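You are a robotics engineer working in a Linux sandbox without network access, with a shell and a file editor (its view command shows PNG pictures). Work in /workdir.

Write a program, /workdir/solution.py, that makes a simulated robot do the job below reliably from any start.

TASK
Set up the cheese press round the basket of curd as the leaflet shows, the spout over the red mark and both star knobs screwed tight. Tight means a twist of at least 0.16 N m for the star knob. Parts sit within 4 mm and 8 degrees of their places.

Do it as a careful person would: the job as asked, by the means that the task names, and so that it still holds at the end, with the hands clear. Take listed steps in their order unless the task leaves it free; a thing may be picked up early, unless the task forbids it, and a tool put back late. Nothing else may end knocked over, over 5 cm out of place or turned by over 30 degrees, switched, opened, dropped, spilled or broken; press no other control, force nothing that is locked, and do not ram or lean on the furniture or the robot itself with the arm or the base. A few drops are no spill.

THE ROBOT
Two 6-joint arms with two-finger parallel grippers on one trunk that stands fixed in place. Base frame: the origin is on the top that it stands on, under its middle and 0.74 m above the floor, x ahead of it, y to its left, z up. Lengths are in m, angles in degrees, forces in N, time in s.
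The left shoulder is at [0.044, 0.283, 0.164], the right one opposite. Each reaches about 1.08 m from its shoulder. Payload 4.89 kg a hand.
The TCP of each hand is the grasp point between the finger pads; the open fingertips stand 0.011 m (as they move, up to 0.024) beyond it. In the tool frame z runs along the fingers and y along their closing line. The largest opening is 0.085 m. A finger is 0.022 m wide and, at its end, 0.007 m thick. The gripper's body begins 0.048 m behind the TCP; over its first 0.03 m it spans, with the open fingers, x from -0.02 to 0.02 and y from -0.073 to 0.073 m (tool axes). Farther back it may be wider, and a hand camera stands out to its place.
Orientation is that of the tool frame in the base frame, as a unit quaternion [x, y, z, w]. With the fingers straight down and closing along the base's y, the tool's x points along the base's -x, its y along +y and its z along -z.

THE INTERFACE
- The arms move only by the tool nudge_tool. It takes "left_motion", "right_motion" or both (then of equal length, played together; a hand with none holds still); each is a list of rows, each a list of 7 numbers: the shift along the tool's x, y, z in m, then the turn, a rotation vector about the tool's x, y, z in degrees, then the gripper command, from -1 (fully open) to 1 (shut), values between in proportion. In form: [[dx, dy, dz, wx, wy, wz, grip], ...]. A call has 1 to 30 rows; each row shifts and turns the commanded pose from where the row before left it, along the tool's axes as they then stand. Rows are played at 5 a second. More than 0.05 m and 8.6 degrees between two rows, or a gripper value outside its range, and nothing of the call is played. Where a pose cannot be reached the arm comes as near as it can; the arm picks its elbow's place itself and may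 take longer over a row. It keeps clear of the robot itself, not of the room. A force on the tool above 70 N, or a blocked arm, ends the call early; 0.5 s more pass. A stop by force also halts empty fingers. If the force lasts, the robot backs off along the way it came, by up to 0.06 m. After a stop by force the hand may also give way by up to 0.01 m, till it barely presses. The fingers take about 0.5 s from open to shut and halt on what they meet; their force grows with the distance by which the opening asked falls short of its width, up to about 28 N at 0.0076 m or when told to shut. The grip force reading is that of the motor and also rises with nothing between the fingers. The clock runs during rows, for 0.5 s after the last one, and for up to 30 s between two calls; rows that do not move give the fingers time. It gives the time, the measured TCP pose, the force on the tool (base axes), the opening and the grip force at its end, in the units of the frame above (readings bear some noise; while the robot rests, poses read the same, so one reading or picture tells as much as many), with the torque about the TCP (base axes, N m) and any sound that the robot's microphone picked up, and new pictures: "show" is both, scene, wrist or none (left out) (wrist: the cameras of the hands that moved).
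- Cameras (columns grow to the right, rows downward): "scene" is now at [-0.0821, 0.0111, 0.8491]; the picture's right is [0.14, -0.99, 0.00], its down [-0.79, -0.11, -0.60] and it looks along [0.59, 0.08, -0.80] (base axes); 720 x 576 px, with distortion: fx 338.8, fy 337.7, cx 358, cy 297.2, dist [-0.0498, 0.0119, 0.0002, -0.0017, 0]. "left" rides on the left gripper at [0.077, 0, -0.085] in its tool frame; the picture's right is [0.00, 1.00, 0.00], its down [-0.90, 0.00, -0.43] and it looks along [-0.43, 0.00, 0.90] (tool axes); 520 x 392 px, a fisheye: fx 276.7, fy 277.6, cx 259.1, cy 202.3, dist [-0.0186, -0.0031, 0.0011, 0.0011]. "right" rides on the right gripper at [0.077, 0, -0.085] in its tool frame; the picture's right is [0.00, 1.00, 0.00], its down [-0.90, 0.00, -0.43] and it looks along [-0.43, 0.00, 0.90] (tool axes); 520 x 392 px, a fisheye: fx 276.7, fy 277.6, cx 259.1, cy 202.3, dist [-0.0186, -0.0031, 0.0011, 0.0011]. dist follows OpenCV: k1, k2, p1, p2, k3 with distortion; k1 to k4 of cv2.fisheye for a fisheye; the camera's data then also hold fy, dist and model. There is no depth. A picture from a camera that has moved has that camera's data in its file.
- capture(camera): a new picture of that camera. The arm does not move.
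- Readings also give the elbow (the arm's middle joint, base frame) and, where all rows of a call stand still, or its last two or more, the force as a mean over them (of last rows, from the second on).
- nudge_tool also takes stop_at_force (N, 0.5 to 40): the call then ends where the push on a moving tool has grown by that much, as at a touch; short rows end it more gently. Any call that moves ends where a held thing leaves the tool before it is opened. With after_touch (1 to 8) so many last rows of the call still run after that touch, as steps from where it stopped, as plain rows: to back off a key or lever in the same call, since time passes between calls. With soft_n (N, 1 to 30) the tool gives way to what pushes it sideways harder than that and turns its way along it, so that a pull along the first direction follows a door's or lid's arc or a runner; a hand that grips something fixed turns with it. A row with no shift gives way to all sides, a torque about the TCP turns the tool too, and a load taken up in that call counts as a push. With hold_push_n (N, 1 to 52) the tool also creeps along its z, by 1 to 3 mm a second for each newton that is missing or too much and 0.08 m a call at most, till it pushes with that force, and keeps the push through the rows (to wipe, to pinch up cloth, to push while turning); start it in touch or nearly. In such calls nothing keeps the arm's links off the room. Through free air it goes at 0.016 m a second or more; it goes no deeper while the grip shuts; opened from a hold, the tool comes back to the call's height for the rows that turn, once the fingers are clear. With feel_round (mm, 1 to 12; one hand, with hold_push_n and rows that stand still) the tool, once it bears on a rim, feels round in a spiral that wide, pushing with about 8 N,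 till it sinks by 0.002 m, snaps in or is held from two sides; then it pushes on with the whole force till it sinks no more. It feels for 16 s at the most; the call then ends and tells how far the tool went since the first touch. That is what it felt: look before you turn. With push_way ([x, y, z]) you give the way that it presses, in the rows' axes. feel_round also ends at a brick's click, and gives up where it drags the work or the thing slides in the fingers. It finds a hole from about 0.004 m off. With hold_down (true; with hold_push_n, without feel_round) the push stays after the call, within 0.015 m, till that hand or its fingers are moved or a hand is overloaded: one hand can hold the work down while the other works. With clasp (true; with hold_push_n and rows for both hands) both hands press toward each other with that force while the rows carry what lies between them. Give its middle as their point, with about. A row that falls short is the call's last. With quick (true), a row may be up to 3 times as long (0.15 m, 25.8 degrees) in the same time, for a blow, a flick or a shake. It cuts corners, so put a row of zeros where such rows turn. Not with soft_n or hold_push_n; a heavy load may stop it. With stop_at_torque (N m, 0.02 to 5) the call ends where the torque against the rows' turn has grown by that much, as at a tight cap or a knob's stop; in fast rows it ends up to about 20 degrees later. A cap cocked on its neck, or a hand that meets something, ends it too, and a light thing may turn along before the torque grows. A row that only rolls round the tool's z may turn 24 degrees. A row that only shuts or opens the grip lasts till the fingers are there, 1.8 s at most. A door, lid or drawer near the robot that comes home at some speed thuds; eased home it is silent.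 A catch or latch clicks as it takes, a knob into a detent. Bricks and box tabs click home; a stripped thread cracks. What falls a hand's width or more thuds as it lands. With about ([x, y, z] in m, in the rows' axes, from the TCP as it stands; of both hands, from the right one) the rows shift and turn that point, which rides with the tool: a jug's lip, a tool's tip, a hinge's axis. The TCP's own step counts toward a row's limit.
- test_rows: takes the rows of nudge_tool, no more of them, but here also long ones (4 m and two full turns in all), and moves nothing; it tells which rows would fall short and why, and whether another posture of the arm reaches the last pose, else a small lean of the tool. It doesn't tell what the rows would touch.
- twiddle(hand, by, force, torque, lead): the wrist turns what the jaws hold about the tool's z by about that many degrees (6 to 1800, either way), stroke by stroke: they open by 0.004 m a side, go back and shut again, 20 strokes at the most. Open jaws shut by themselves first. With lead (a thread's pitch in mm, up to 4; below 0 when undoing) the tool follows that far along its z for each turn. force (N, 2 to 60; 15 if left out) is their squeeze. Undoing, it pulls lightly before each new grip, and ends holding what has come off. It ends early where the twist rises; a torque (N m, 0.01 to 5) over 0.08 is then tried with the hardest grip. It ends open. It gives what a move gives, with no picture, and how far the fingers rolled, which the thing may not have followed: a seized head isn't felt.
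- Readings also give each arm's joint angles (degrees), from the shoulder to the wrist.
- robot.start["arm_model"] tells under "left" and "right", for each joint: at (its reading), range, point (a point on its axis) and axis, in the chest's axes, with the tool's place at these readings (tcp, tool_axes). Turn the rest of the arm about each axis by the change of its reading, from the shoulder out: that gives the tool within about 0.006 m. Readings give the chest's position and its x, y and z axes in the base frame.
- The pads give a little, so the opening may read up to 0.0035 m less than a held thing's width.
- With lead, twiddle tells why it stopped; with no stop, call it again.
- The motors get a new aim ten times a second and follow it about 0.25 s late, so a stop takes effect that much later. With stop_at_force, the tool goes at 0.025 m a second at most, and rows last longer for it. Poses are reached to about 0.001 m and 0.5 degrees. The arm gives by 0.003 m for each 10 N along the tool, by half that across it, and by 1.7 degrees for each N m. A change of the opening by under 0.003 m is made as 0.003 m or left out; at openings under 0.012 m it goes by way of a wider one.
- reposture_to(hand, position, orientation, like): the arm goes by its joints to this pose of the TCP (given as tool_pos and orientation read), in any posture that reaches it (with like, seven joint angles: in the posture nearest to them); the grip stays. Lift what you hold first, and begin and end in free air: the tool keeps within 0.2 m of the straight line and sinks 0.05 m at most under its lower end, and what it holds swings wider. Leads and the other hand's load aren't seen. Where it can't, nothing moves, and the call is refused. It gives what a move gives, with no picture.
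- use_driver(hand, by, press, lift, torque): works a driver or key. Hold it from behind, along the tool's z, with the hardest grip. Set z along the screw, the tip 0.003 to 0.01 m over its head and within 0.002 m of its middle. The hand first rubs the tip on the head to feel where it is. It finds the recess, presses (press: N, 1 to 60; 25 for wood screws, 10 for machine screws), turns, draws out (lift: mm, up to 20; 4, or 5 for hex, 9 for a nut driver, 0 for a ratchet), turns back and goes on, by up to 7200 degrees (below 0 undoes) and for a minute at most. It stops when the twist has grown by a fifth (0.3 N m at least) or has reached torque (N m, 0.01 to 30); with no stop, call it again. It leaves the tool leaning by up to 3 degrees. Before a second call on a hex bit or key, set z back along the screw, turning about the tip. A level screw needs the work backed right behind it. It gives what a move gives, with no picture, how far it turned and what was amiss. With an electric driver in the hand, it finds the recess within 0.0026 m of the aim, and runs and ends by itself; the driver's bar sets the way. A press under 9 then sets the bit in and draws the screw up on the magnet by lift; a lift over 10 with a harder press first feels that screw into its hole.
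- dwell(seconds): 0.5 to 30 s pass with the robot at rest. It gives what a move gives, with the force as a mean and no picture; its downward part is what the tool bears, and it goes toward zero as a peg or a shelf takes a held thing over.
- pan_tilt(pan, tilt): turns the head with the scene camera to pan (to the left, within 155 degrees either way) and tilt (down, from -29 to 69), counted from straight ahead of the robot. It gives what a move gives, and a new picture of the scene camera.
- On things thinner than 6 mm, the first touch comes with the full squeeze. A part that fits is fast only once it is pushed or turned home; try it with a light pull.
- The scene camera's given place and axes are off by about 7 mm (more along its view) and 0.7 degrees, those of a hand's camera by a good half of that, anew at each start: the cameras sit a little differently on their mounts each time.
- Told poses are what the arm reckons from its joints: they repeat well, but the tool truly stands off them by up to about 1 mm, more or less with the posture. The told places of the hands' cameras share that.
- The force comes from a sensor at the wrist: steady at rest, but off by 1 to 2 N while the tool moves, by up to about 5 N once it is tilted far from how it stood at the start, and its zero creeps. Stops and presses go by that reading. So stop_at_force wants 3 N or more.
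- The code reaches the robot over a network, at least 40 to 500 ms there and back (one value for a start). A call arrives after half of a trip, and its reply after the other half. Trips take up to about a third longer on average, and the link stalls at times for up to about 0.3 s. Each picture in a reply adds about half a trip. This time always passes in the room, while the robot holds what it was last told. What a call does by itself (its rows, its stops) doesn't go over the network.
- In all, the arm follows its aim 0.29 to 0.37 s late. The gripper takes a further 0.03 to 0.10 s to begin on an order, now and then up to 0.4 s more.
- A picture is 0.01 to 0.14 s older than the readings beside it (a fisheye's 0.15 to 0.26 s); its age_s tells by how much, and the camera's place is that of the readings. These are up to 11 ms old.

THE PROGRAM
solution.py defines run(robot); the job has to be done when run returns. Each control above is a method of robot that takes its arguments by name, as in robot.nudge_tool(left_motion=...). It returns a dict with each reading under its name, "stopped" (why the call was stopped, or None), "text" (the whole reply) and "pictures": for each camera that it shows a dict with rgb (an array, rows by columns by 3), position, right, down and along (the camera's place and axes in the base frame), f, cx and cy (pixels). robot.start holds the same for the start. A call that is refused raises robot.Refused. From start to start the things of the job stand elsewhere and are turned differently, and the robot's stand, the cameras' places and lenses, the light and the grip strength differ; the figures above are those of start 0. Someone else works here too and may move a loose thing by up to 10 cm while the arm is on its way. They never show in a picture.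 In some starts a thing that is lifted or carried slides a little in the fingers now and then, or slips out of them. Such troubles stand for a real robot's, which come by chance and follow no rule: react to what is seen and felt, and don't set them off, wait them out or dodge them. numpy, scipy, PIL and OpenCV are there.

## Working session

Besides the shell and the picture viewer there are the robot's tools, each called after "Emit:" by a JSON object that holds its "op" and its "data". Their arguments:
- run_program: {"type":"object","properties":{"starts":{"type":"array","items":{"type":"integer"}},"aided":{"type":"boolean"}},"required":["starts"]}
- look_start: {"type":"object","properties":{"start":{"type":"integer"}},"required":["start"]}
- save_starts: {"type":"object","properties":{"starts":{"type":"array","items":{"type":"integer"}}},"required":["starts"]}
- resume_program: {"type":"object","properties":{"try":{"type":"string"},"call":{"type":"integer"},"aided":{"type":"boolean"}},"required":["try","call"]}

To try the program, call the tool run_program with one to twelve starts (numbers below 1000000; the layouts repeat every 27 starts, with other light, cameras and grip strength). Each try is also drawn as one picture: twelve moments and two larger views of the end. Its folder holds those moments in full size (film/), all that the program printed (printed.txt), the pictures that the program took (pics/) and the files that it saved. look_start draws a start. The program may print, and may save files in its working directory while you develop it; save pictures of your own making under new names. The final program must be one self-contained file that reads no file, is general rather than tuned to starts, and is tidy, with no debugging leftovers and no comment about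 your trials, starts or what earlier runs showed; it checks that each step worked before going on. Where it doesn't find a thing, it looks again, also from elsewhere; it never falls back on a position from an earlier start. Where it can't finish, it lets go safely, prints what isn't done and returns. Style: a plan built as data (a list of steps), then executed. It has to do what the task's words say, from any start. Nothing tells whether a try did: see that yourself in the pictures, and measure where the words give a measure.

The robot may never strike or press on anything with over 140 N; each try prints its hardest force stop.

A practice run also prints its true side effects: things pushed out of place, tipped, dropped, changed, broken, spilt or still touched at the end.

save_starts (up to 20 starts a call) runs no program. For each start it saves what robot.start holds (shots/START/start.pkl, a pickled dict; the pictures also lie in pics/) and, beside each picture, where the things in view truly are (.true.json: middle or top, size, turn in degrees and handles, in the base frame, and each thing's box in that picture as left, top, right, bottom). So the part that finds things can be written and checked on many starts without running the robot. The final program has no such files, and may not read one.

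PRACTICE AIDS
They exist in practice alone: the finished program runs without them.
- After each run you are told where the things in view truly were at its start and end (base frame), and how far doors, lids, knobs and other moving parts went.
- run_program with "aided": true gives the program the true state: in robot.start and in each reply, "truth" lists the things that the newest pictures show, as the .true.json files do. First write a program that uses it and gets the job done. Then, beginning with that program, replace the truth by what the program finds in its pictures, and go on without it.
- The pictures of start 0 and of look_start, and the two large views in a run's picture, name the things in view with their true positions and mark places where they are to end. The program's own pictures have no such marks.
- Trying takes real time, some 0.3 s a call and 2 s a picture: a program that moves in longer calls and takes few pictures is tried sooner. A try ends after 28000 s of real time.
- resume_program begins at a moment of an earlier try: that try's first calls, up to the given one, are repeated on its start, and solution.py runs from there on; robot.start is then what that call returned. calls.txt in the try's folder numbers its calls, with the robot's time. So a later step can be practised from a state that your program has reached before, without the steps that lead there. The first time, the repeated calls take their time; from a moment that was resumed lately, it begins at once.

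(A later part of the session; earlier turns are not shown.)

View /workdir/m.png

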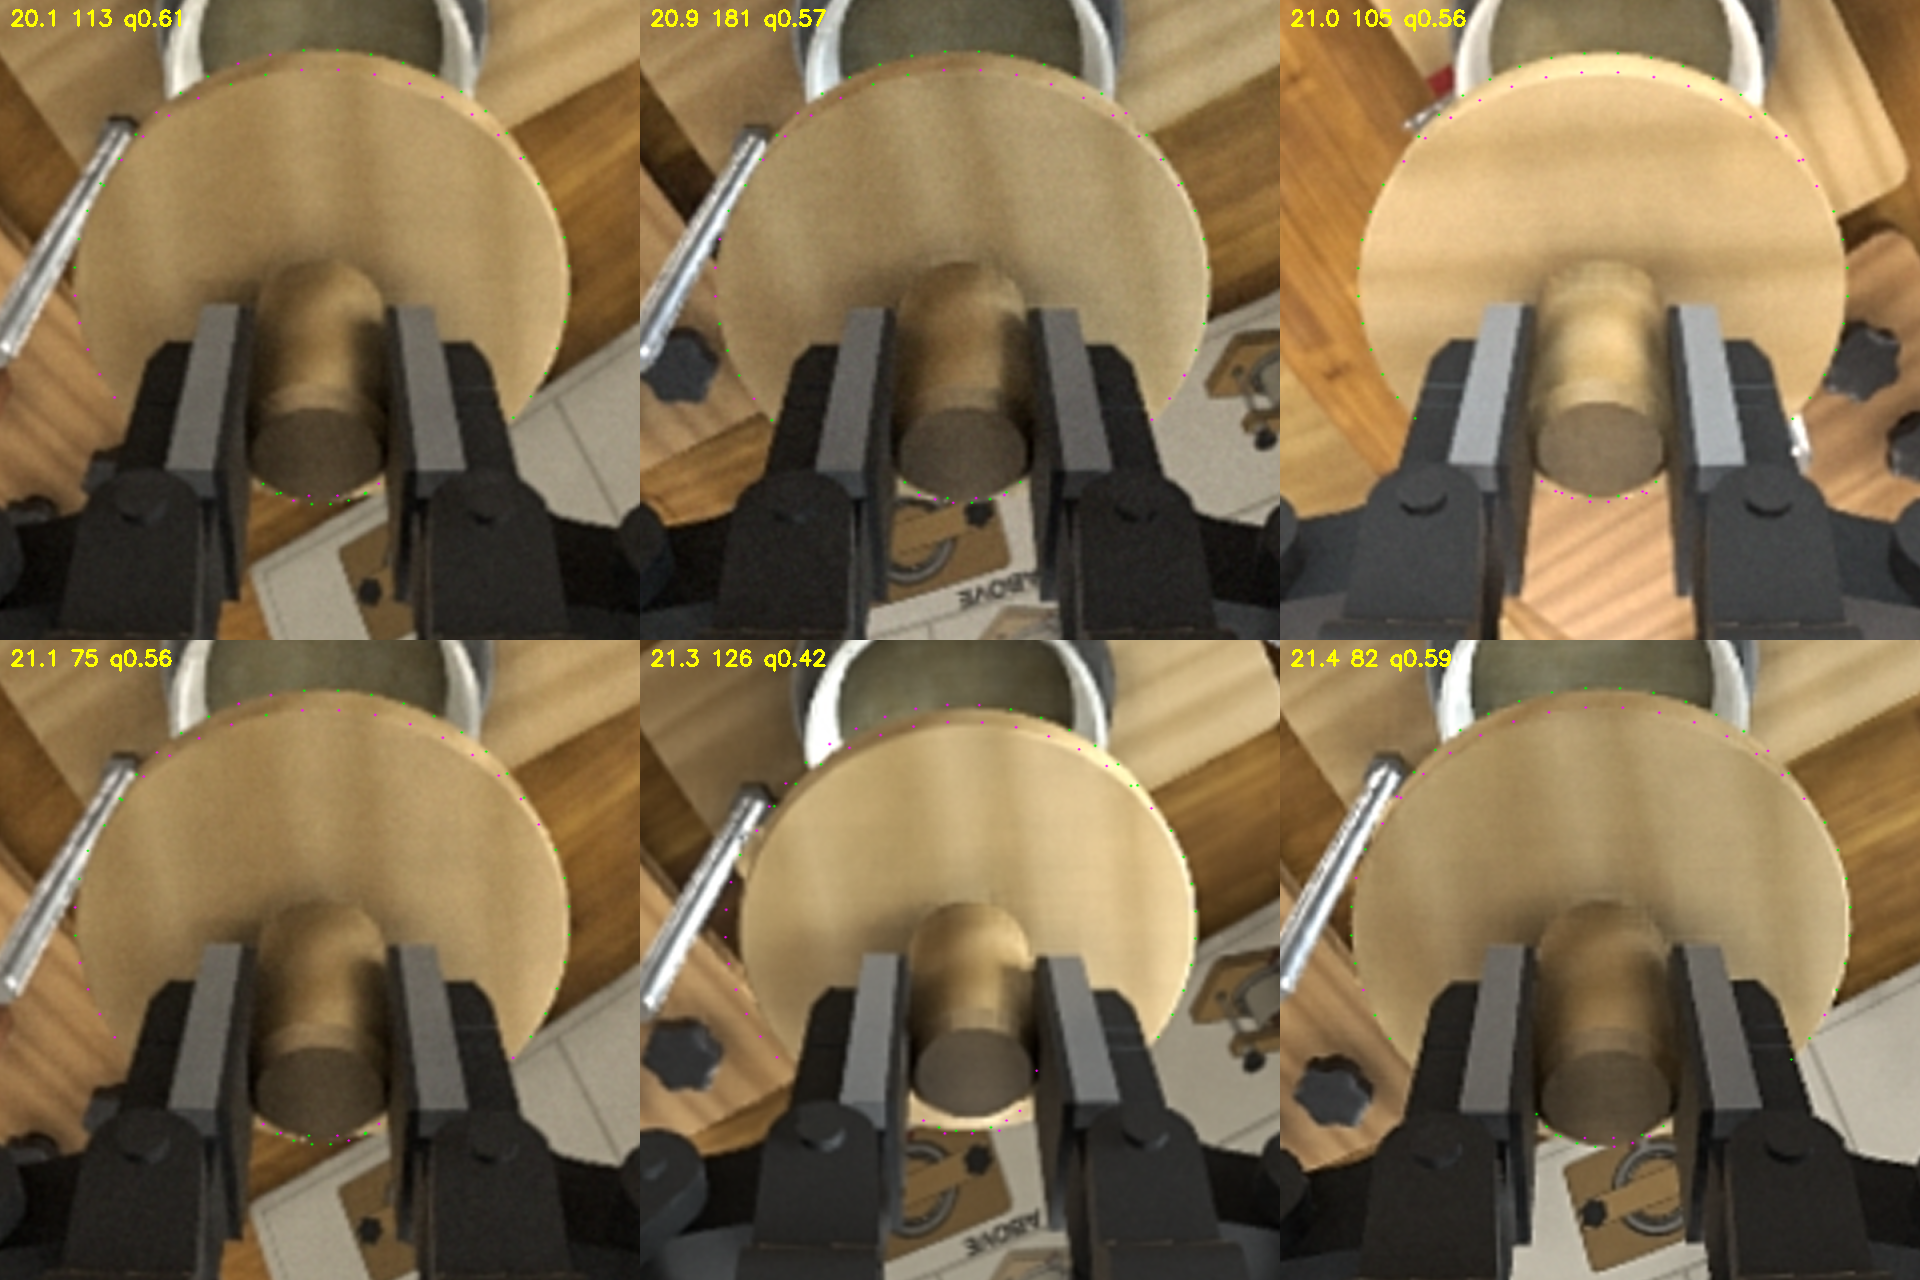

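```bash
cd /workdir; ls; wc -l src/*; cat build.sh; cat src/a_head.py src/b_body.py src/c_shapes.py
```

```text
build.sh
dev
m.png
m2.png
pics
runs
shots
solution.py
src
start0
   91 src/a_head.py
  110 src/b_body.py
  174 src/c_shapes.py
  198 src/d_sight.py
   92 src/e_arm.py
  278 src/f_bench.py
  480 src/g_steps.py
 1423 total
#!/bin/bash
cd /workdir
cat src/a_head.py src/b_body.py src/c_shapes.py src/d_sight.py src/e_arm.py src/f_bench.py src/g_steps.py > solution.py
if [ "$1" = d ]; then cat dev/debug.py >> solution.py; fi
if [ -n "$2" ]; then cat $2 >> solution.py; fi
python3 -c "import ast;ast.parse(open('/workdir/solution.py').read())" && wc -l solution.py
"""Sets up the cheese press: pan, basket, disc, block, bar, two collars, two star knobs."""
from collections import Counter
from dataclasses import dataclass, replace
from functools import lru_cache
from itertools import product, takewhile

import cv2
import numpy as np
from scipy.spatial.distance import cdist
from scipy.spatial.transform import Rotation

UP = np.array([0.0, 0.0, 1.0])


# ---------------------------------------------------------------- poses

def pose(x=0.0, y=0.0, z=0.0, yaw=0.0):
    """4 x 4 pose of an upright thing."""
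    c, s = np.cos(np.radians(yaw)), np.sin(np.radians(yaw))
    return np.array([[c, -s, 0, x], [s, c, 0, y], [0, 0, 1, z], [0, 0, 0, 1.0]])


def twist(shift=(0, 0, 0), turn=(0, 0, 0)):
    """4 x 4 pose from a shift and a rotation vector in degrees."""
    result = np.eye(4)
    result[:3, :3] = cv2.Rodrigues(np.radians(np.asarray(turn, float)))[0]
    result[:3, 3] = shift
    return result


DOWN = twist(turn=(0, 180, 0))
inverse = np.linalg.inv


def apply(frame, points):
    return np.asarray(points) @ frame[:3, :3].T + frame[:3, 3]


def shifted(frame, shift):
    result = frame.copy()
    result[:3, 3] += shift
    return result


def raised(frame, height):
    return shifted(frame, height * UP)


def at_height(frame, z):
    return raised(frame, z - frame[2, 3])


def yaw_of(frame):
    return np.degrees(np.arctan2(frame[1, 0], frame[0, 0]))


def tilt_of(frame):
    return np.degrees(np.arccos(np.clip(frame[2, 2], -1, 1)))


def upright(frame):
    return pose(*frame[:3, 3], yaw_of(frame))


def turn_between(a, b):
    return Rotation.from_matrix(a[:3, :3].T @ b[:3, :3]).as_rotvec(degrees=True)


def apart(a, b):
    """Level distance between two poses."""
    return float(np.hypot(*(a[:2, 3] - b[:2, 3])))


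def wrap(angle, period=360.0):
    return (angle + period / 2) % period - period / 2


def line(start, end, step):
    """Poses from start to end in a straight line, one for each row of a move."""
    shift, turn = end[:3, 3] - start[:3, 3], turn_between(start, end)
    count = max(1, int(np.ceil(max(np.linalg.norm(shift) / step, np.linalg.norm(turn) / 8))))
    return [shifted(start @ twist(turn=turn * share), shift * share) for share in np.arange(1, count + 1) / count]


def in_rows(start, poses):
    """A finely spaced way, thinned out as far as the length of a row allows."""
    kept = [start]
    for tool, following in zip(poses, poses[1:] + [None]):
        if following is None or len(line(kept[-1], following, 0.04)) > 1:
            kept += line(kept[-1], tool, 0.04)
    return kept[1:]

# ---------------------------------------------------------------- the robot's body

SIDE = {"left": 1.0, "right": -1.0}
UPPER_ARM, FOREARM, WRIST, WRIST_OFFSET, HAND = 0.425, 0.392, 0.1, 0.134, 0.242
JOINT_LIMITS = np.array([(-168, 168), (-93, 110), (12, 160), (-64, 270), (-168, 168), (-170, 170)])
WIDE_OPEN = 0.085
SHOULDER_BALLS = 26     # so many of an arm's balls are its shoulder and upper arm


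def arm_base(hand):
    return np.array([0.06, 0.42 * SIDE[hand], 0.164])


def arm_axes(hand, heading):
    """Level directions ahead of an arm and toward its inner side."""
    c, s = np.cos(heading), np.sin(heading)
    return np.array([c, s, 0.0]), SIDE[hand] * np.array([s, -c, 0.0])


def joints_for(hand, tool):
    """The six elbow-up joint angles for a tool pose, or None where it is out of reach."""
    side, along = SIDE[hand], tool[:3, 2]
    wrist = tool[:3, 3] - HAND * along - arm_base(hand)
    radius = np.hypot(wrist[0], wrist[1])
    if radius < WRIST_OFFSET + 0.04:
        return None
    heading = np.arctan2(wrist[1], wrist[0]) + side * np.arcsin(WRIST_OFFSET / radius)
    ahead, inward = arm_axes(hand, heading)
    link = side * np.cross(inward, along)
    link /= np.linalg.norm(link)
    out, up = (wrist - WRIST * link) @ ahead, wrist[2] - WRIST * link[2]
    bend = (out ** 2 + up ** 2 - UPPER_ARM ** 2 - FOREARM ** 2) / (2 * UPPER_ARM * FOREARM)
    elbow = np.arccos(np.clip(bend, -1, 1))
    lean = np.arctan2(out, up) - np.arctan2(FOREARM * np.sin(elbow), UPPER_ARM + FOREARM * np.cos(elbow))
    joints = np.degrees([-side * heading, lean, elbow,
                         lean + elbow - np.arctan2(link @ ahead, link[2]) + np.pi / 2,
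                         np.arccos(inward @ along),
                         -side * np.arctan2(link @ tool[:3, 1], -link @ tool[:3, 0])])
    return joints if np.all((joints > JOINT_LIMITS[:, 0]) & (joints < JOINT_LIMITS[:, 1])) else None


def rod_of_balls(start, end, radius, count):
    """Rows of x, y, z, radius."""
    share = np.arange(count)[:, None] / max(count - 1, 1)
    return np.column_stack([np.multiply(start, 1 - share) + np.multiply(end, share), np.full(count, radius)])


def moved_balls(frame, balls):
    return np.column_stack([apply(frame, balls[:, :3]), balls[:, 3]])


def linkage(hand, joints):
    """The way inward, the places of an arm's joints from its shoulder to its wrist, and the tool's pose."""
    side, (swing, lean, bend, droop, tip, roll) = SIDE[hand], np.radians(joints)
    ahead, inward = arm_axes(hand, -side * swing)
    upper, fore, link = (np.sin(angle) * ahead + np.cos(angle) * UP
                         for angle in (lean, lean + bend, lean + bend - droop + np.pi / 2))
    along = np.cos(tip) * inward + np.sin(tip) * side * np.cross(link, inward)
    across = side * np.sin(roll) * np.cross(along, link) - np.cos(roll) * link
    places = arm_base(hand) + np.cumsum([0.138 * inward, UPPER_ARM * upper, -0.131 * inward, FOREARM * fore,
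                                         (WRIST_OFFSET - 0.007) * inward, WRIST * link], axis=0)
    tool = twist(places[-1] + HAND * along)
    tool[:3, :3] = np.column_stack([across, np.cross(along, across), along])
    return inward, places, tool


def arm_balls(hand, joints):
    """Balls that fill an arm from its shoulder to its wrist."""
    inward, (shoulder, elbow, crook, cuff, knuckle, wrist), tool = linkage(hand, joints)
    return np.vstack([rod_of_balls(arm_base(hand), shoulder + 0.02 * inward, 0.062, 6),
                      rod_of_balls(shoulder, elbow, 0.056, 20),
                      rod_of_balls(elbow + 0.01 * inward, crook, 0.06, 5),
                      rod_of_balls(crook, cuff, 0.043, 12),
                      rod_of_balls(cuff - 0.02 * inward, knuckle, 0.046, 5),
                      rod_of_balls(knuckle - 0.2 * (wrist - knuckle), wrist, 0.046, 4),
                      rod_of_balls(wrist - 0.03 * tool[:3, 2], wrist + 0.1 * tool[:3, 2], 0.046, 5)])


@lru_cache(maxsize=None)
def hand_balls(gap, camera=True):
    """Balls that fill a gripper and its camera, in the tool frame."""
    balls = [rod_of_balls((0, 0, -0.14), (0, 0, -0.09), 0.043, 3),
             rod_of_balls((-0.035, 0, -0.1), (0.077, 0, -0.09), 0.023, 5 * camera)]
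    for side in (-1, 1):
        pad, knee = side * (gap / 2 + 0.005), side * (0.036 + gap / 5)
        for edge in (-0.006, 0.006):
            balls.append(rod_of_balls((edge, pad, 0.018), (edge, pad, -0.012), 0.006, 5))
        balls.append(rod_of_balls((0, pad + side * 0.008, -0.02), (0, knee, -0.05), 0.014, 4))
        balls.append(rod_of_balls((0, knee, -0.05), (0, side * 0.04, -0.085), 0.02, 3))
    return np.vstack(balls)


def whole_arm(hand, joints):
    return np.vstack([arm_balls(hand, joints), moved_balls(linkage(hand, joints)[2], hand_balls(WIDE_OPEN))])


HEAD_POST = np.vstack([rod_of_balls((-0.03, 0, 0), (-0.07, 0, 0.85), 0.05, 20),
                       rod_of_balls((-0.03, 0, 0.1), (0.04, 0, 0.1), 0.045, 3)])


def room_between(balls, others):
    """The narrowest gap between two sets of balls."""
    return float((cdist(balls[:, :3], others[:, :3]) - balls[:, 3:] - others[:, 3]).min())


def sweep(hand, start, end):
    """Tool poses from one set of joint angles to another, all joints turning evenly."""
    count = int(np.abs(end - start).max() / 3.5) + 1
    return [linkage(hand, start + (end - start) * share)[2] for share in np.arange(1, count + 1) / count]


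# ---------------------------------------------------------------- the things of the job

# A contrast weighs the step in brightness, warmth and greenness from outside an edge to inside it.
PALE_WOOD, PINE, DARK_WOOD, CARD = (2.0, -2.0, 3.0), (2.5, -2.5, 12.0), (-2.0, 0, -10.0), (0.3, -1.0, 0)
GREY, WHITE, BLACK, RED, HOLE = (0, -3.0, 0), (1.5, -1.8, 0), (-1.0, -1.5, 0), (0, 0, -4.0), (-2.0, 0, 0)
RIB, CURD, PEG_TOP = (2.0, 0, 0), (-1.5, 2.0, 0), (3.0, 0, 0)
ALWAYS, FAR_SIDE, NEAR_SIDE = 0, 1, -1

TABLE_TOP, BOARD_TOP, BATTEN_TOP = 0.0, 0.016, 0.024
PRESS_TOP, ROD_TOP, ROD_REACH = 0.031, 0.191, 0.095
LEAFLET_RIDGE = np.array([0.0, 0.0565, 0.266])


def edge_points(points, along, out, contrast, side=ALWAYS):
    """Rows of place, direction along the edge, direction out of the thing, contrast and side."""
    columns = [np.broadcast_to(c, (len(points), 3)) for c in (points, along, out, contrast)]
    return np.column_stack(columns + [np.full(len(points), side)])


def ring(radius, z, contrast, count, side=ALWAYS, x=0.0, lobes=0.0):
    angle = (np.arange(count) + 0.5) * 2 * np.pi / count
    reach = radius - lobes * np.cos(6 * angle)
    points = np.column_stack([x + reach * np.cos(angle), reach * np.sin(angle), np.full(count, z)])
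    along = np.roll(points, -1, axis=0) - np.roll(points, 1, axis=0)
    along /= np.linalg.norm(along, axis=1, keepdims=True)
    return edge_points(points, along, np.cross(along, UP), contrast, side)


def straight(start, end, out, contrast, count, side=ALWAYS):
    along = np.subtract(end, start)
    return edge_points(np.linspace(start, end, count), along / np.linalg.norm(along), out, contrast, side)


def rectangle(half_x, half_y, z, corner, contrast, step, side=ALWAYS, y=0.0):
    a, b = half_x - corner, half_y - corner
    return np.vstack([line for s in (-1, 1) for line in (
        straight((-a, y + s * half_y, z), (a, y + s * half_y, z), (0, s, 0), contrast, int(2 * a / step) + 2, side),
        straight((s * half_x, y - b, z), (s * half_x, y + b, z), (s, 0, 0), contrast, int(2 * b / step) + 2, side))])


def ring_of_balls(reach, heights, radius, count):
    return np.vstack([np.column_stack([ring(reach, z, GREY, count)[:, :3], np.full(count, radius)]) for z in heights])


def sheet_of_balls(half_x, low, high, radius):
    """Balls over a flat sheet that runs along x and from the (y, z) of low to that of high."""
    rows = np.linspace(low, high, int(np.hypot(*np.subtract(high, low)) / (1.4 * radius)) + 2)
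    count = int(2 * half_x / (1.4 * radius)) + 2
    return np.vstack([rod_of_balls((-half_x, *row), (half_x, *row), radius, count) for row in rows])


@dataclass(eq=False)
class Shape:
    """A thing in its own frame, whose origin is the middle of its foot."""
    name: str
    rims: list                  # edges that are fixed on the thing
    flanks: list                # upright cylinders: x, radius, foot, top, contrast
    balls: np.ndarray
    turns: tuple = (0,)         # the yaws at which it looks different
    rests: tuple = (BOARD_TOP, TABLE_TOP)
    grain: float = 0.002        # the step in which it is searched for
    spout: float = np.inf       # the x beyond which its edges are a spout's
    any_ground: bool = False    # whether its edges may have any contrast

    def edges(self, eye):
        """The edges that show from an eye at that place in the thing's frame."""
        rows = list(self.rims)
        for x, radius, foot, top, contrast in self.flanks:
            distance, toward = np.hypot(eye[0] - x, eye[1]), np.arctan2(eye[1], eye[0] - x)
            if distance < radius + 0.012:
                continue
            for angle in toward + np.array([-1, 1]) * np.arccos(radius / distance):
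                out = np.array([np.cos(angle), np.sin(angle), 0])
                rows.append(straight(radius * out + (x, 0, foot), radius * out + (x, 0, top), out, contrast,
                                     int((top - foot) / 0.005) + 2))
        rows = np.vstack(rows)
        return rows[np.sum((rows[:, :3] - eye) * rows[:, 6:9], axis=1) * rows[:, 12] >= 0]


RODS = (-ROD_REACH, ROD_REACH)
PRESS = Shape(
    "press", [rectangle(0.12, 0.078, PRESS_TOP, 0.014, PALE_WOOD, 0.008),
              rectangle(0.02, 0.006, PRESS_TOP, 0.002, RED, 0.005, y=-0.072)],
    [(x, 0.005, 0.045, 0.186, GREY) for x in RODS],
    np.vstack([sheet_of_balls(0.108, (-0.066, 0.013), (0.066, 0.013), 0.017)]
              + [rod_of_balls((x, 0, 0.035), (x, 0, ROD_TOP - 0.005), 0.0055, 20) for x in RODS]),
    turns=range(0, 360, 6), rests=(TABLE_TOP,), grain=0.004)
LEAFLET = Shape(
    "leaflet", [rectangle(0.21, 0.0965, 0.002, 0.01, CARD, 0.02),
                straight(LEAFLET_RIDGE - (0.2, 0, 0), LEAFLET_RIDGE + (0.2, 0, 0), (0, 0.5, 0.87), CARD, 20)]
    + [straight((s * 0.21, -0.082, 0.027), (s * 0.21, 0.051, 0.257), (s, 0, 0), CARD, 12) for s in (-1, 1)], [],
    np.vstack([sheet_of_balls(0.204, (-0.093, 0.006), (0.053, 0.26), 0.008),
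               sheet_of_balls(0.198, (-0.06, -0.008), (0.084, -0.008), 0.016)]
              + [rod_of_balls((x, 0.06, 0.01), (x, 0.025, 0.2), 0.012, 12) for x in (-0.13, 0.13)]),
    turns=range(0, 360, 3), rests=(TABLE_TOP,), grain=0.006)
PAN = Shape(
    "whey pan", [ring(0.0616, 0.022, GREY, 56)[2:-2], ring(0.0493, 0.008, RIB, 28)]
    + [straight((0.067, s * 0.0103, 0.016), (0.089, s * 0.0103, 0.016), (0, s, 0), GREY, 12) for s in (-1, 1)], [],
    np.vstack([ring_of_balls(0.054, [0.014], 0.009, 28), ring_of_balls(0.036, [0.0], 0.011, 14),
               ring_of_balls(0.015, [-0.004], 0.016, 5), rod_of_balls((0.07, 0, 0.014), (0.084, 0, 0.014), 0.011, 2)]),
    turns=range(0, 360, 10), grain=0.003, spout=0.065)
BASKET = Shape(
    "curd basket", [ring(0.045, 0.09, WHITE, 48, FAR_SIDE), ring(0.045, 0.0, WHITE, 32, NEAR_SIDE),
                    ring(0.041, 0.05, CURD, 32, FAR_SIDE)],
    [(0, 0.045, 0.008, 0.085, WHITE)],
    np.vstack([ring_of_balls(0.036, (0.009, 0.024, 0.039, 0.054, 0.068, 0.081), 0.01, 18),
               rod_of_balls((0, 0, 0.025), (0, 0, 0.025), 0.03, 1)]), grain=0.003)
DISC = Shape(
    "pressing disc", [ring(0.04, 0.012, PINE, 48, FAR_SIDE), ring(0.0395, 0.001, PINE, 48, NEAR_SIDE)], [],
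    np.vstack([ring_of_balls(0.033, [0.005], 0.007, 20), ring_of_balls(0.019, [0.004], 0.008, 10),
               rod_of_balls((0, 0, 0.012), (0, 0, 0.037), 0.01, 4)]))
PEG = Shape("disc's peg", [ring(0.0095, 0.046, PEG_TOP, 32, FAR_SIDE)], [(0, 0.01, 0.03, 0.044, PEG_TOP)], DISC.balls)
BLOCK = Shape(
    "pressing block", [ring(0.02, 0.05, DARK_WOOD, 32, FAR_SIDE), ring(0.0195, 0.0, DARK_WOOD, 24, NEAR_SIDE),
                       ring(0.0106, 0.05, HOLE, 24)],
    [(0, 0.02, 0.005, 0.045, DARK_WOOD)], ring_of_balls(0.011, (0.009, 0.02, 0.031, 0.042), 0.0095, 8))
BORE = Shape("block's bore", BLOCK.rims[2:], [], BLOCK.balls)
BAR = Shape(
    "cross bar", [rectangle(0.118, 0.02, z, 0.007, PINE, 0.008, side) for z, side in ((0.02, FAR_SIDE), (0.001, NEAR_SIDE))]
    + [ring(0.0056, 0.02, HOLE, 16, x=x) for x in RODS], [],
    sheet_of_balls(0.108, (-0.01, 0.01), (0.01, 0.01), 0.011),
    turns=range(0, 180, 3), rests=(BATTEN_TOP, BOARD_TOP, TABLE_TOP))
COLLAR = Shape(
    "thrust collar", [ring(0.013, 0.018, WHITE, 32), ring(0.0054, 0.018, HOLE, 16)], [],
    ring_of_balls(0.005, [0.009], 0.009, 6), grain=0.0015)
KNOB = Shape(
    "star knob", [ring(0.019, 0.024, contrast, 48, side, lobes=0.0017) for contrast, side in ((BLACK, FAR_SIDE), (GREY, NEAR_SIDE))], [],
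    ring_of_balls(0.009, [0.013], 0.012, 6), turns=range(0, 60, 15), grain=0.0015)


@dataclass(eq=False)
class Part:
    """How a shape is taken and where on the press it belongs."""
    shape: Shape
    seated: Shape               # what shows of it once it is in place
    grasps: list                # tool poses in its frame
    width: float                # the opening that reads while it is held
    opening: float              # the opening with which the fingers come and go
    entry: float                # the height of its foot where it starts to go in
    seat: float                 # the height of its foot once it is in
    slack: float                # how far off it may be and still go in
    spins: tuple = range(0, 360, 30)    # the yaws, from the press's, at which it may sit
    leans: tuple = (0, 7, -7, 14, -14)  # how the hand may lean to take it
    roll: float = 0.0           # the best roll of the wrist for setting it down
    overtravel: float = 0.003   # how far below its seat it is aimed

    @property
    def near(self):
        """Its shape as it shows from close by, where shade and the fingers change the contrasts."""
        return replace(self.shape, any_ground=self.shape is not PAN)


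def rim_grasps(radius, z, angles):
    return [pose(yaw=angle) @ pose(radius, 0, z, flip) @ DOWN for angle in angles for flip in (90, -90)]


def middle_grasps(z, step):
    return [pose(0, 0, z, yaw) @ DOWN for yaw in range(0, 360, step)]


PARTS = {part.shape: part for part in (
    Part(PAN, PAN, rim_grasps(0.0603, 0.036, (35, 145, 160, 180, 200, 215, 325)), 0.0044, 0.022,
         entry=PRESS_TOP, seat=0.027, slack=0.002, spins=(-90,), leans=(0,)),
    Part(BASKET, BASKET, rim_grasps(0.0435, 0.088, range(0, 360, 30)), 0.0052, 0.028,
         entry=0.049, seat=0.031, slack=0.002, leans=(0,)),
    Part(DISC, PEG, middle_grasps(0.049, 30), 0.02, 0.036, entry=0.121, seat=0.081, slack=0.0018),
    Part(BLOCK, BORE, middle_grasps(0.054, 30), 0.0396, 0.055, entry=0.127, seat=0.093, slack=0.001),
    Part(BAR, BAR, middle_grasps(0.025, 180), 0.04, 0.06, entry=ROD_TOP, seat=0.143, slack=0.001, spins=(0, 180)),
    Part(COLLAR, COLLAR, middle_grasps(0.0265, 30), 0.026, 0.044, entry=ROD_TOP, seat=0.163, slack=0.0008,
         overtravel=-0.0005),
    Part(KNOB, KNOB, middle_grasps(0.03, 60), 0.0344, 0.055, entry=ROD_TOP, seat=ROD_TOP, slack=0.0015,
         spins=range(0, 360, 15), roll=150))}
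```

```bash
cd /workdir; cat src/d_sight.py src/e_arm.py
```

```text
# ---------------------------------------------------------------- seeing

TONES = np.array([[1 / 3, 1 / 3, 1 / 3], [1, 0, -1], [-0.5, 1, -0.5]])    # of the logarithm of red, green, blue
ANY_CONTRAST = np.array([1.5, 1.5, 5.0])
NO_BALLS = np.empty((0, 4))

# How far a fit may take a thing from where it was thought to be: m along, degrees about its axes.
STANDING = np.array([0.02, 0.02, 0.0002, 0.01, 0.01, 20])
ANY_HEIGHT = np.array([0.02, 0.02, 0.01, 0.01, 0.01, 20])
UNCALIBRATED = np.array([0.02, 0.02, 0.008, 0.7, 0.7, 20])
FIXED = np.array([0.0003, 0.0003, 0.0002, 0.01, 0.01, 0.1])
GRIPPED = np.array([0.002, 0.001, 0.0001, 0.01, 0.01, 1])
SLIPPED = np.array([0.006, 0.001, 0.006, 1, 6, 2])
MOUNT_PLAY = np.array([0.004, 0.004, 0.004, 0.5, 0.5, 0.5])


class Camera:
    """A lens, and how it sits on its mount compared with its told place."""

    def __init__(self, picture):
        self.focal = np.array([picture["f"], picture.get("fy", picture["f"])])
        self.centre = np.array([picture["cx"], picture["cy"]])
        self.dist = np.asarray(picture.get("dist", np.zeros(5)), float)
        self.fisheye = picture.get("model") == "fisheye"
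        self.mount = np.eye(4)

    def pixels(self, points):
        x, y, z = points.T
        k = self.dist
        off_axis = np.hypot(x, y) + 1e-9
        angle = np.arctan2(off_axis, z)
        if self.fisheye:
            flat = points[:, :2] * (angle * np.polyval([*k[::-1], 1], angle ** 2) / off_axis)[:, None]
        else:
            a, b = x / np.maximum(z, 1e-3), y / np.maximum(z, 1e-3)
            r2 = a * a + b * b
            scale = np.polyval([k[4], k[1], k[0], 1], r2) + 2 * (k[3] * a + k[2] * b)
            flat = np.column_stack([a * scale + k[3] * r2, b * scale + k[2] * r2])
        return np.where(angle[:, None] < 1.07, flat * self.focal + self.centre, -100.0)


class View:
    """A picture, with the balls that stood in its way."""

    def __init__(self, camera, picture, screens=NO_BALLS):
        self.camera, self.screens = camera, screens
        self.rgb = picture["rgb"].astype(np.float32)
        self.told = np.eye(4)
        self.told[:3, :3] = Rotation.from_matrix(np.column_stack([picture[k] for k in ("right", "down", "along")])).as_matrix()
        self.told[:3, 3] = picture["position"]

    @property
    def frame(self):
        return self.told @ self.camera.mount

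    def pixels(self, points):
        return self.camera.pixels(apply(inverse(self.frame), points))

    def shows(self, points, screens=NO_BALLS):
        """Which points lie inside the picture and behind no ball."""
        pixels = self.pixels(points)
        inside = np.all((pixels > 3) & (pixels < np.array(self.rgb.shape[1::-1]) - 4), axis=1)
        balls, eye = np.vstack([self.screens, screens]), self.frame[:3, 3]
        centres, rays = balls[:, :3] - eye, points - eye
        length = np.linalg.norm(rays, axis=1, keepdims=True)
        depth = rays @ centres.T / length
        pierced = np.sum(centres ** 2, axis=1) - depth ** 2 < balls[:, 3] ** 2
        return inside & ~np.any(pierced & (depth > 0.015) & (depth < length - balls[:, 3]), axis=1)

    def sample(self, pixels):
        return cv2.remap(self.rgb, pixels.astype(np.float32), None, cv2.INTER_LINEAR, borderMode=cv2.BORDER_REPLICATE)


@dataclass
class Sighting:
    frame: np.ndarray
    quality: float      # the share of the edges in view that were found where the shape has them
    shown: float        # the share of the shape's edges that was in view
    whole: bool = True  # whether its spout, if it has one, was found too


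def match_edges(view, shape, frame, width, screens):
    """Seeks each edge across its course: the points, the pixels found, the way across, their strength."""
    every = shape.edges(apply(inverse(frame), view.frame[:3, 3]))
    edges = every[view.shows(apply(frame, every[:, :3]), screens)]
    if not len(edges):
        return np.empty((0, 3)), np.empty((0, 2)), np.empty((0, 2)), np.empty(0), len(every)
    here, ahead, outside = (view.pixels(apply(frame, edges[:, :3] + step))
                            for step in (0, 2e-4 * edges[:, 3:6], 2e-4 * edges[:, 6:9]))
    along = (ahead - here) / (np.linalg.norm(ahead - here, axis=1, keepdims=True) + 1e-9)
    across = along[:, ::-1] * (1, -1)
    across *= np.sign(np.sum(across * (outside - here), axis=1, keepdims=True))
    steps = np.arange(-np.ceil(2 * width) - 3, np.ceil(2 * width) + 4) / 2
    line = here[:, None] + steps[:, None] * across[:, None]
    colours = np.mean([view.sample(line + k * along[:, None]) for k in (-1, 0, 1)], axis=0)
    change = (colours[:, :-4] - colours[:, 4:]) / (colours.mean(axis=1, keepdims=True) + 10) @ TONES.T
    drop = np.linalg.norm(change * ANY_CONTRAST, axis=2) - 0.08 if shape.any_ground else np.einsum("nst,nt->ns", change, edges[:, 9:12])
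    steps = steps[2:-2]
    best = np.argmax((drop * np.exp(-0.5 * (steps / width) ** 2))[:, 1:-1], axis=1) + 1
    before, peak, after = (drop[np.arange(len(best)), best + k] for k in (-1, 0, 1))
    offset = steps[best] + 0.5 * np.clip((before - after) / np.minimum(2 * (before + after - 2 * peak), -1e-6), -1, 1)
    return edges[:, :3], here + offset[:, None] * across, across, peak, len(every)


def fit(shape, guess, views, error, play=STANDING, screens=NO_BALLS, pivot=None, calibrate=False):
    """Lays a shape's edges on those in the views, from a guess that is off by up to about error.

    The play counts in the pivot's axes, else in the thing's. With calibrate, the camera's mount is fitted too."""
    camera = views[0].camera
    mount, pivot = camera.mount, guess if pivot is None else pivot
    play = np.concatenate([play, MOUNT_PLAY]) if calibrate else play
    change = np.zeros(len(play))

    def placed(values):
        if calibrate:
            camera.mount = mount @ twist(values[6:9], values[9:])
        return pivot @ twist(values[:3], values[3:6]) @ inverse(pivot) @ guess

    def misses(values):
        frame = placed(values)
        return np.concatenate([np.sum((view.pixels(apply(frame, points)) - found) * across, axis=1)
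                               for view, (points, found, across, _, _) in zip(views, matches)])

    for share in (1, 1, 0.5, 0.5, 0.25, 0.1, 0, 0):
        frame = placed(change)
        widths = [np.clip(share * error * view.camera.focal[0] / np.linalg.norm(view.frame[:3, 3] - frame[:3, 3]), 2, 30)
                  for view in views]
        matches = [match_edges(view, shape, frame, width, screens) for view, width in zip(views, widths)]
        strength = np.concatenate([match[3] for match in matches])
        if len(strength) < 8:
            return Sighting(placed(0 * change), 0.0, 0.0)
        miss = misses(change)
        slopes = np.column_stack([(misses(change + 1e-3 * unit) - miss) * 1e3 for unit in np.diag(play)])
        step = np.zeros(len(play))
        for scale in np.array([1, 0.6, 0.4, 0.25, 0.25, 0.25]) * max(widths):
            weight = np.clip(strength - 0.1, 0, 0.5) * 2 / (1 + ((miss + slopes @ step) / scale) ** 2) / scale ** 2
            step = -np.linalg.solve(slopes.T @ (weight[:, None] * slopes) + np.eye(len(play)),
                                    slopes.T @ (weight * miss) + change / play)
        change = change + step * play
    agreeing = (np.abs(misses(change)) < 1) & (strength > 0.2)
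    on_spout = np.concatenate([match[0][:, 0] for match in matches]) > shape.spout
    return Sighting(placed(change), float(agreeing.mean()), len(strength) / sum(match[4] for match in matches),
                    shape.spout == np.inf or np.sum(agreeing & on_spout) >= 11 * len(views))


def likely_places(view, shape, middle, radius, rest, count):
    """Slides a shape's outline over the picture, as if it stood at the height rest, and gives the best poses."""
    eye, grain = view.frame[:3, 3], shape.grain
    posts = [ring(r, z, contrast, 8, x=x) for x, r, foot, top, contrast in shape.flanks
             for z in np.arange(foot + 0.02, top, 0.035)]
    edges = np.vstack(shape.rims + posts)
    rim = int(np.hypot(edges[:, 0], edges[:, 1]).max() / grain) + 3
    span = 2 * int(radius / grain) + 1
    axis = (np.arange(span + 2 * rim) - span // 2 - rim) * grain
    xs, ys = np.meshgrid(middle[0] + axis, middle[1] + axis, indexing="ij")

    @lru_cache(maxsize=None)
    def level(z):
        points = np.dstack([xs, ys, np.full(xs.shape, rest + z)])
        sparse = points[::4, ::4]
        shown = view.shows(sparse.reshape(-1, 3)).reshape(sparse.shape[:2]).repeat(4, 0).repeat(4, 1)
        colours = view.sample(view.pixels(points.reshape(-1, 3)).reshape(*xs.shape, 2))
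        return np.log(cv2.GaussianBlur(colours, (0, 0), 0.8) + 10), shown[:len(axis), :len(axis)]

    @lru_cache(maxsize=None)
    def response(z, contrast, side, direction):
        colours, shown = level(z)
        out_x, out_y = np.cos(direction * np.pi / 8), np.sin(direction * np.pi / 8)
        slope_x, slope_y = np.gradient(colours @ (np.array(contrast) @ TONES))
        facing = ((xs - eye[0]) * out_x + (ys - eye[1]) * out_y) * side >= 0
        return (np.clip(-4 * (slope_x * out_x + slope_y * out_y), -0.6, 0.6) * shown * facing).astype(np.float32)

    scores = np.zeros((len(shape.turns), span, span), np.float32)
    for score, yaw in zip(scores, shape.turns):
        cells = np.round(apply(pose(yaw=yaw), edges[:, :3])[:, :2] / grain).astype(int) + rim
        directions = np.round((np.degrees(np.arctan2(edges[:, 7], edges[:, 6])) + yaw) / 22.5).astype(int) % 16
        for edge, (i, j), direction in zip(edges, cells, directions):
            score += response(edge[2], tuple(edge[9:12]), edge[12], direction)[i:i + span, j:j + span]
    places, near = [], max(rim // 2, 6)
    for _ in range(count):
        k, i, j = np.unravel_index(scores.argmax(), scores.shape)
        places.append(pose(xs[i + rim, 0], ys[0, j + rim], rest, shape.turns[k]))
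        alike = np.abs(wrap(np.array(shape.turns) - shape.turns[k])) < 90
        scores[alike, max(i - near, 0):i + near, max(j - near, 0):j + near] = -1
    return places


def find(view, shape, middle, radius, play=STANDING, count=4):
    """Sightings of a shape within radius of a point, the best first and each place only once."""
    sightings = [fit(shape, guess, [view], 2.5 * shape.grain, play)
                 for rest in shape.rests for guess in likely_places(view, shape, middle, radius, rest, count)]
    distinct = []
    for sighting in sorted(sightings, key=lambda s: -s.quality * min(s.shown, 0.7) - s.whole + 2 * abs(s.frame[2, 3] - shape.rests[0])):
        if all(apart(sighting.frame, other.frame) > 0.024 for other in distinct):
            distinct.append(sighting)
    return distinct


# ---------------------------------------------------------------- driving an arm

class Setback(Exception):
    """Something did not go as it should."""


class Arm:
    """One arm with its latest readings. Every move starts from the measured pose."""

    def __init__(self, robot, hand):
        self.robot, self.hand = robot, hand
        self.camera = Camera(robot.start["pictures"][hand])
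        self.calibrated = False
        self.held = None            # the thing in its fingers, with its frame counted from the tool's
        self.read(robot.start)
        self.grip = float(np.clip(1 - 2 * self.gap / WIDE_OPEN, -1, 1))

    def read(self, reply):
        self.reply = reply
        self.tool = twist(reply[f"{self.hand}_tool_pos"])
        self.tool[:3, :3] = Rotation.from_quat(reply[f"{self.hand}_orientation"]).as_matrix()
        self.joints = np.delete(reply[f"{self.hand}_joint angles"], 2)
        self.gap = reply[f"{self.hand}_finger_gap"]
        self.force = np.array(reply[f"{self.hand}_wrist_force"])
        self.moment = np.array(reply[f"{self.hand}_moment"])

    @property
    def load(self):
        return self.held.balls() if self.held else NO_BALLS

    def elbow_up(self):
        """Whether the arm stands in the posture that joints_for reckons with."""
        ahead, _ = arm_axes(self.hand, -SIDE[self.hand] * np.radians(self.joints[0]))
        return self.joints[2] > 0 and ahead @ (self.tool[:3, 3] - arm_base(self.hand)) > 0

    def balls(self):
        return np.vstack([arm_balls(self.hand, self.joints),
                          moved_balls(self.tool, np.vstack([hand_balls(round(self.gap, 3)), self.load]))])

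    def play(self, poses, **options):
        """Goes through the poses, one a row, and tells whether nothing stopped it."""
        rows = [[*map(float, apply(inverse(a), b[:3, 3])), *map(float, turn_between(a, b)), self.grip]
                for a, b in zip([self.tool] + poses, poses)]
        for first in range(0, len(rows), 30):
            self.read(self.robot.nudge_tool(**{f"{self.hand}_motion": rows[first:first + 30]}, **options))
            if self.reply["stopped"]:
                return False
        return True

    def follow(self, poses):
        """Goes through free air, and makes sure that it arrives."""
        arrived = self.play(poses)
        if not arrived or np.linalg.norm(self.tool[:3, 3] - poses[-1][:3, 3]) > 0.012:
            raise Setback(f"the {self.hand} arm did not arrive ({self.reply['stopped'] or 'it fell short'})")

    def refold(self, goal):
        """Goes to a pose by its joints, elbow up, and tells whether it could."""
        try:
            self.read(self.robot.reposture_to(
                hand=self.hand, position=goal[:3, 3].tolist(), orientation=Rotation.from_matrix(goal[:3, :3]).as_quat().tolist(),
                like=np.insert(joints_for(self.hand, goal), 2, 0).tolist()))
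        except self.robot.Refused:
            return False
        return self.elbow_up()

    def move(self, goal, step=0.02):
        self.follow(line(self.tool, goal, step))

    def settle(self, goal, within):
        """Moves to the goal, and makes up for what is missing."""
        for _ in range(4):
            self.move(goal, 0.015)
            if apart(self.tool, goal) < within and np.abs(turn_between(self.tool, goal)).max() < 0.4:
                break

    def feel(self, goal, force=4.0, step=0.002):
        """Moves gently toward the goal, and tells whether it touched something on the way."""
        return not self.play(line(self.tool, goal, step), stop_at_force=force)

    def rest(self, rows=3, **options):
        return self.play([self.tool] * rows, **options)

    def jaws(self, gap):
        self.grip = float(np.clip(1 - 2 * gap / WIDE_OPEN, -1, 1))
        self.rest(1)

    def look(self):
        self.rest(1, show="wrist")
        fingers = moved_balls(self.tool, hand_balls(round(self.gap, 3), camera=False)) + (0, 0, 0, 0.002)
        return View(self.camera, self.reply["pictures"][self.hand], fingers)
```

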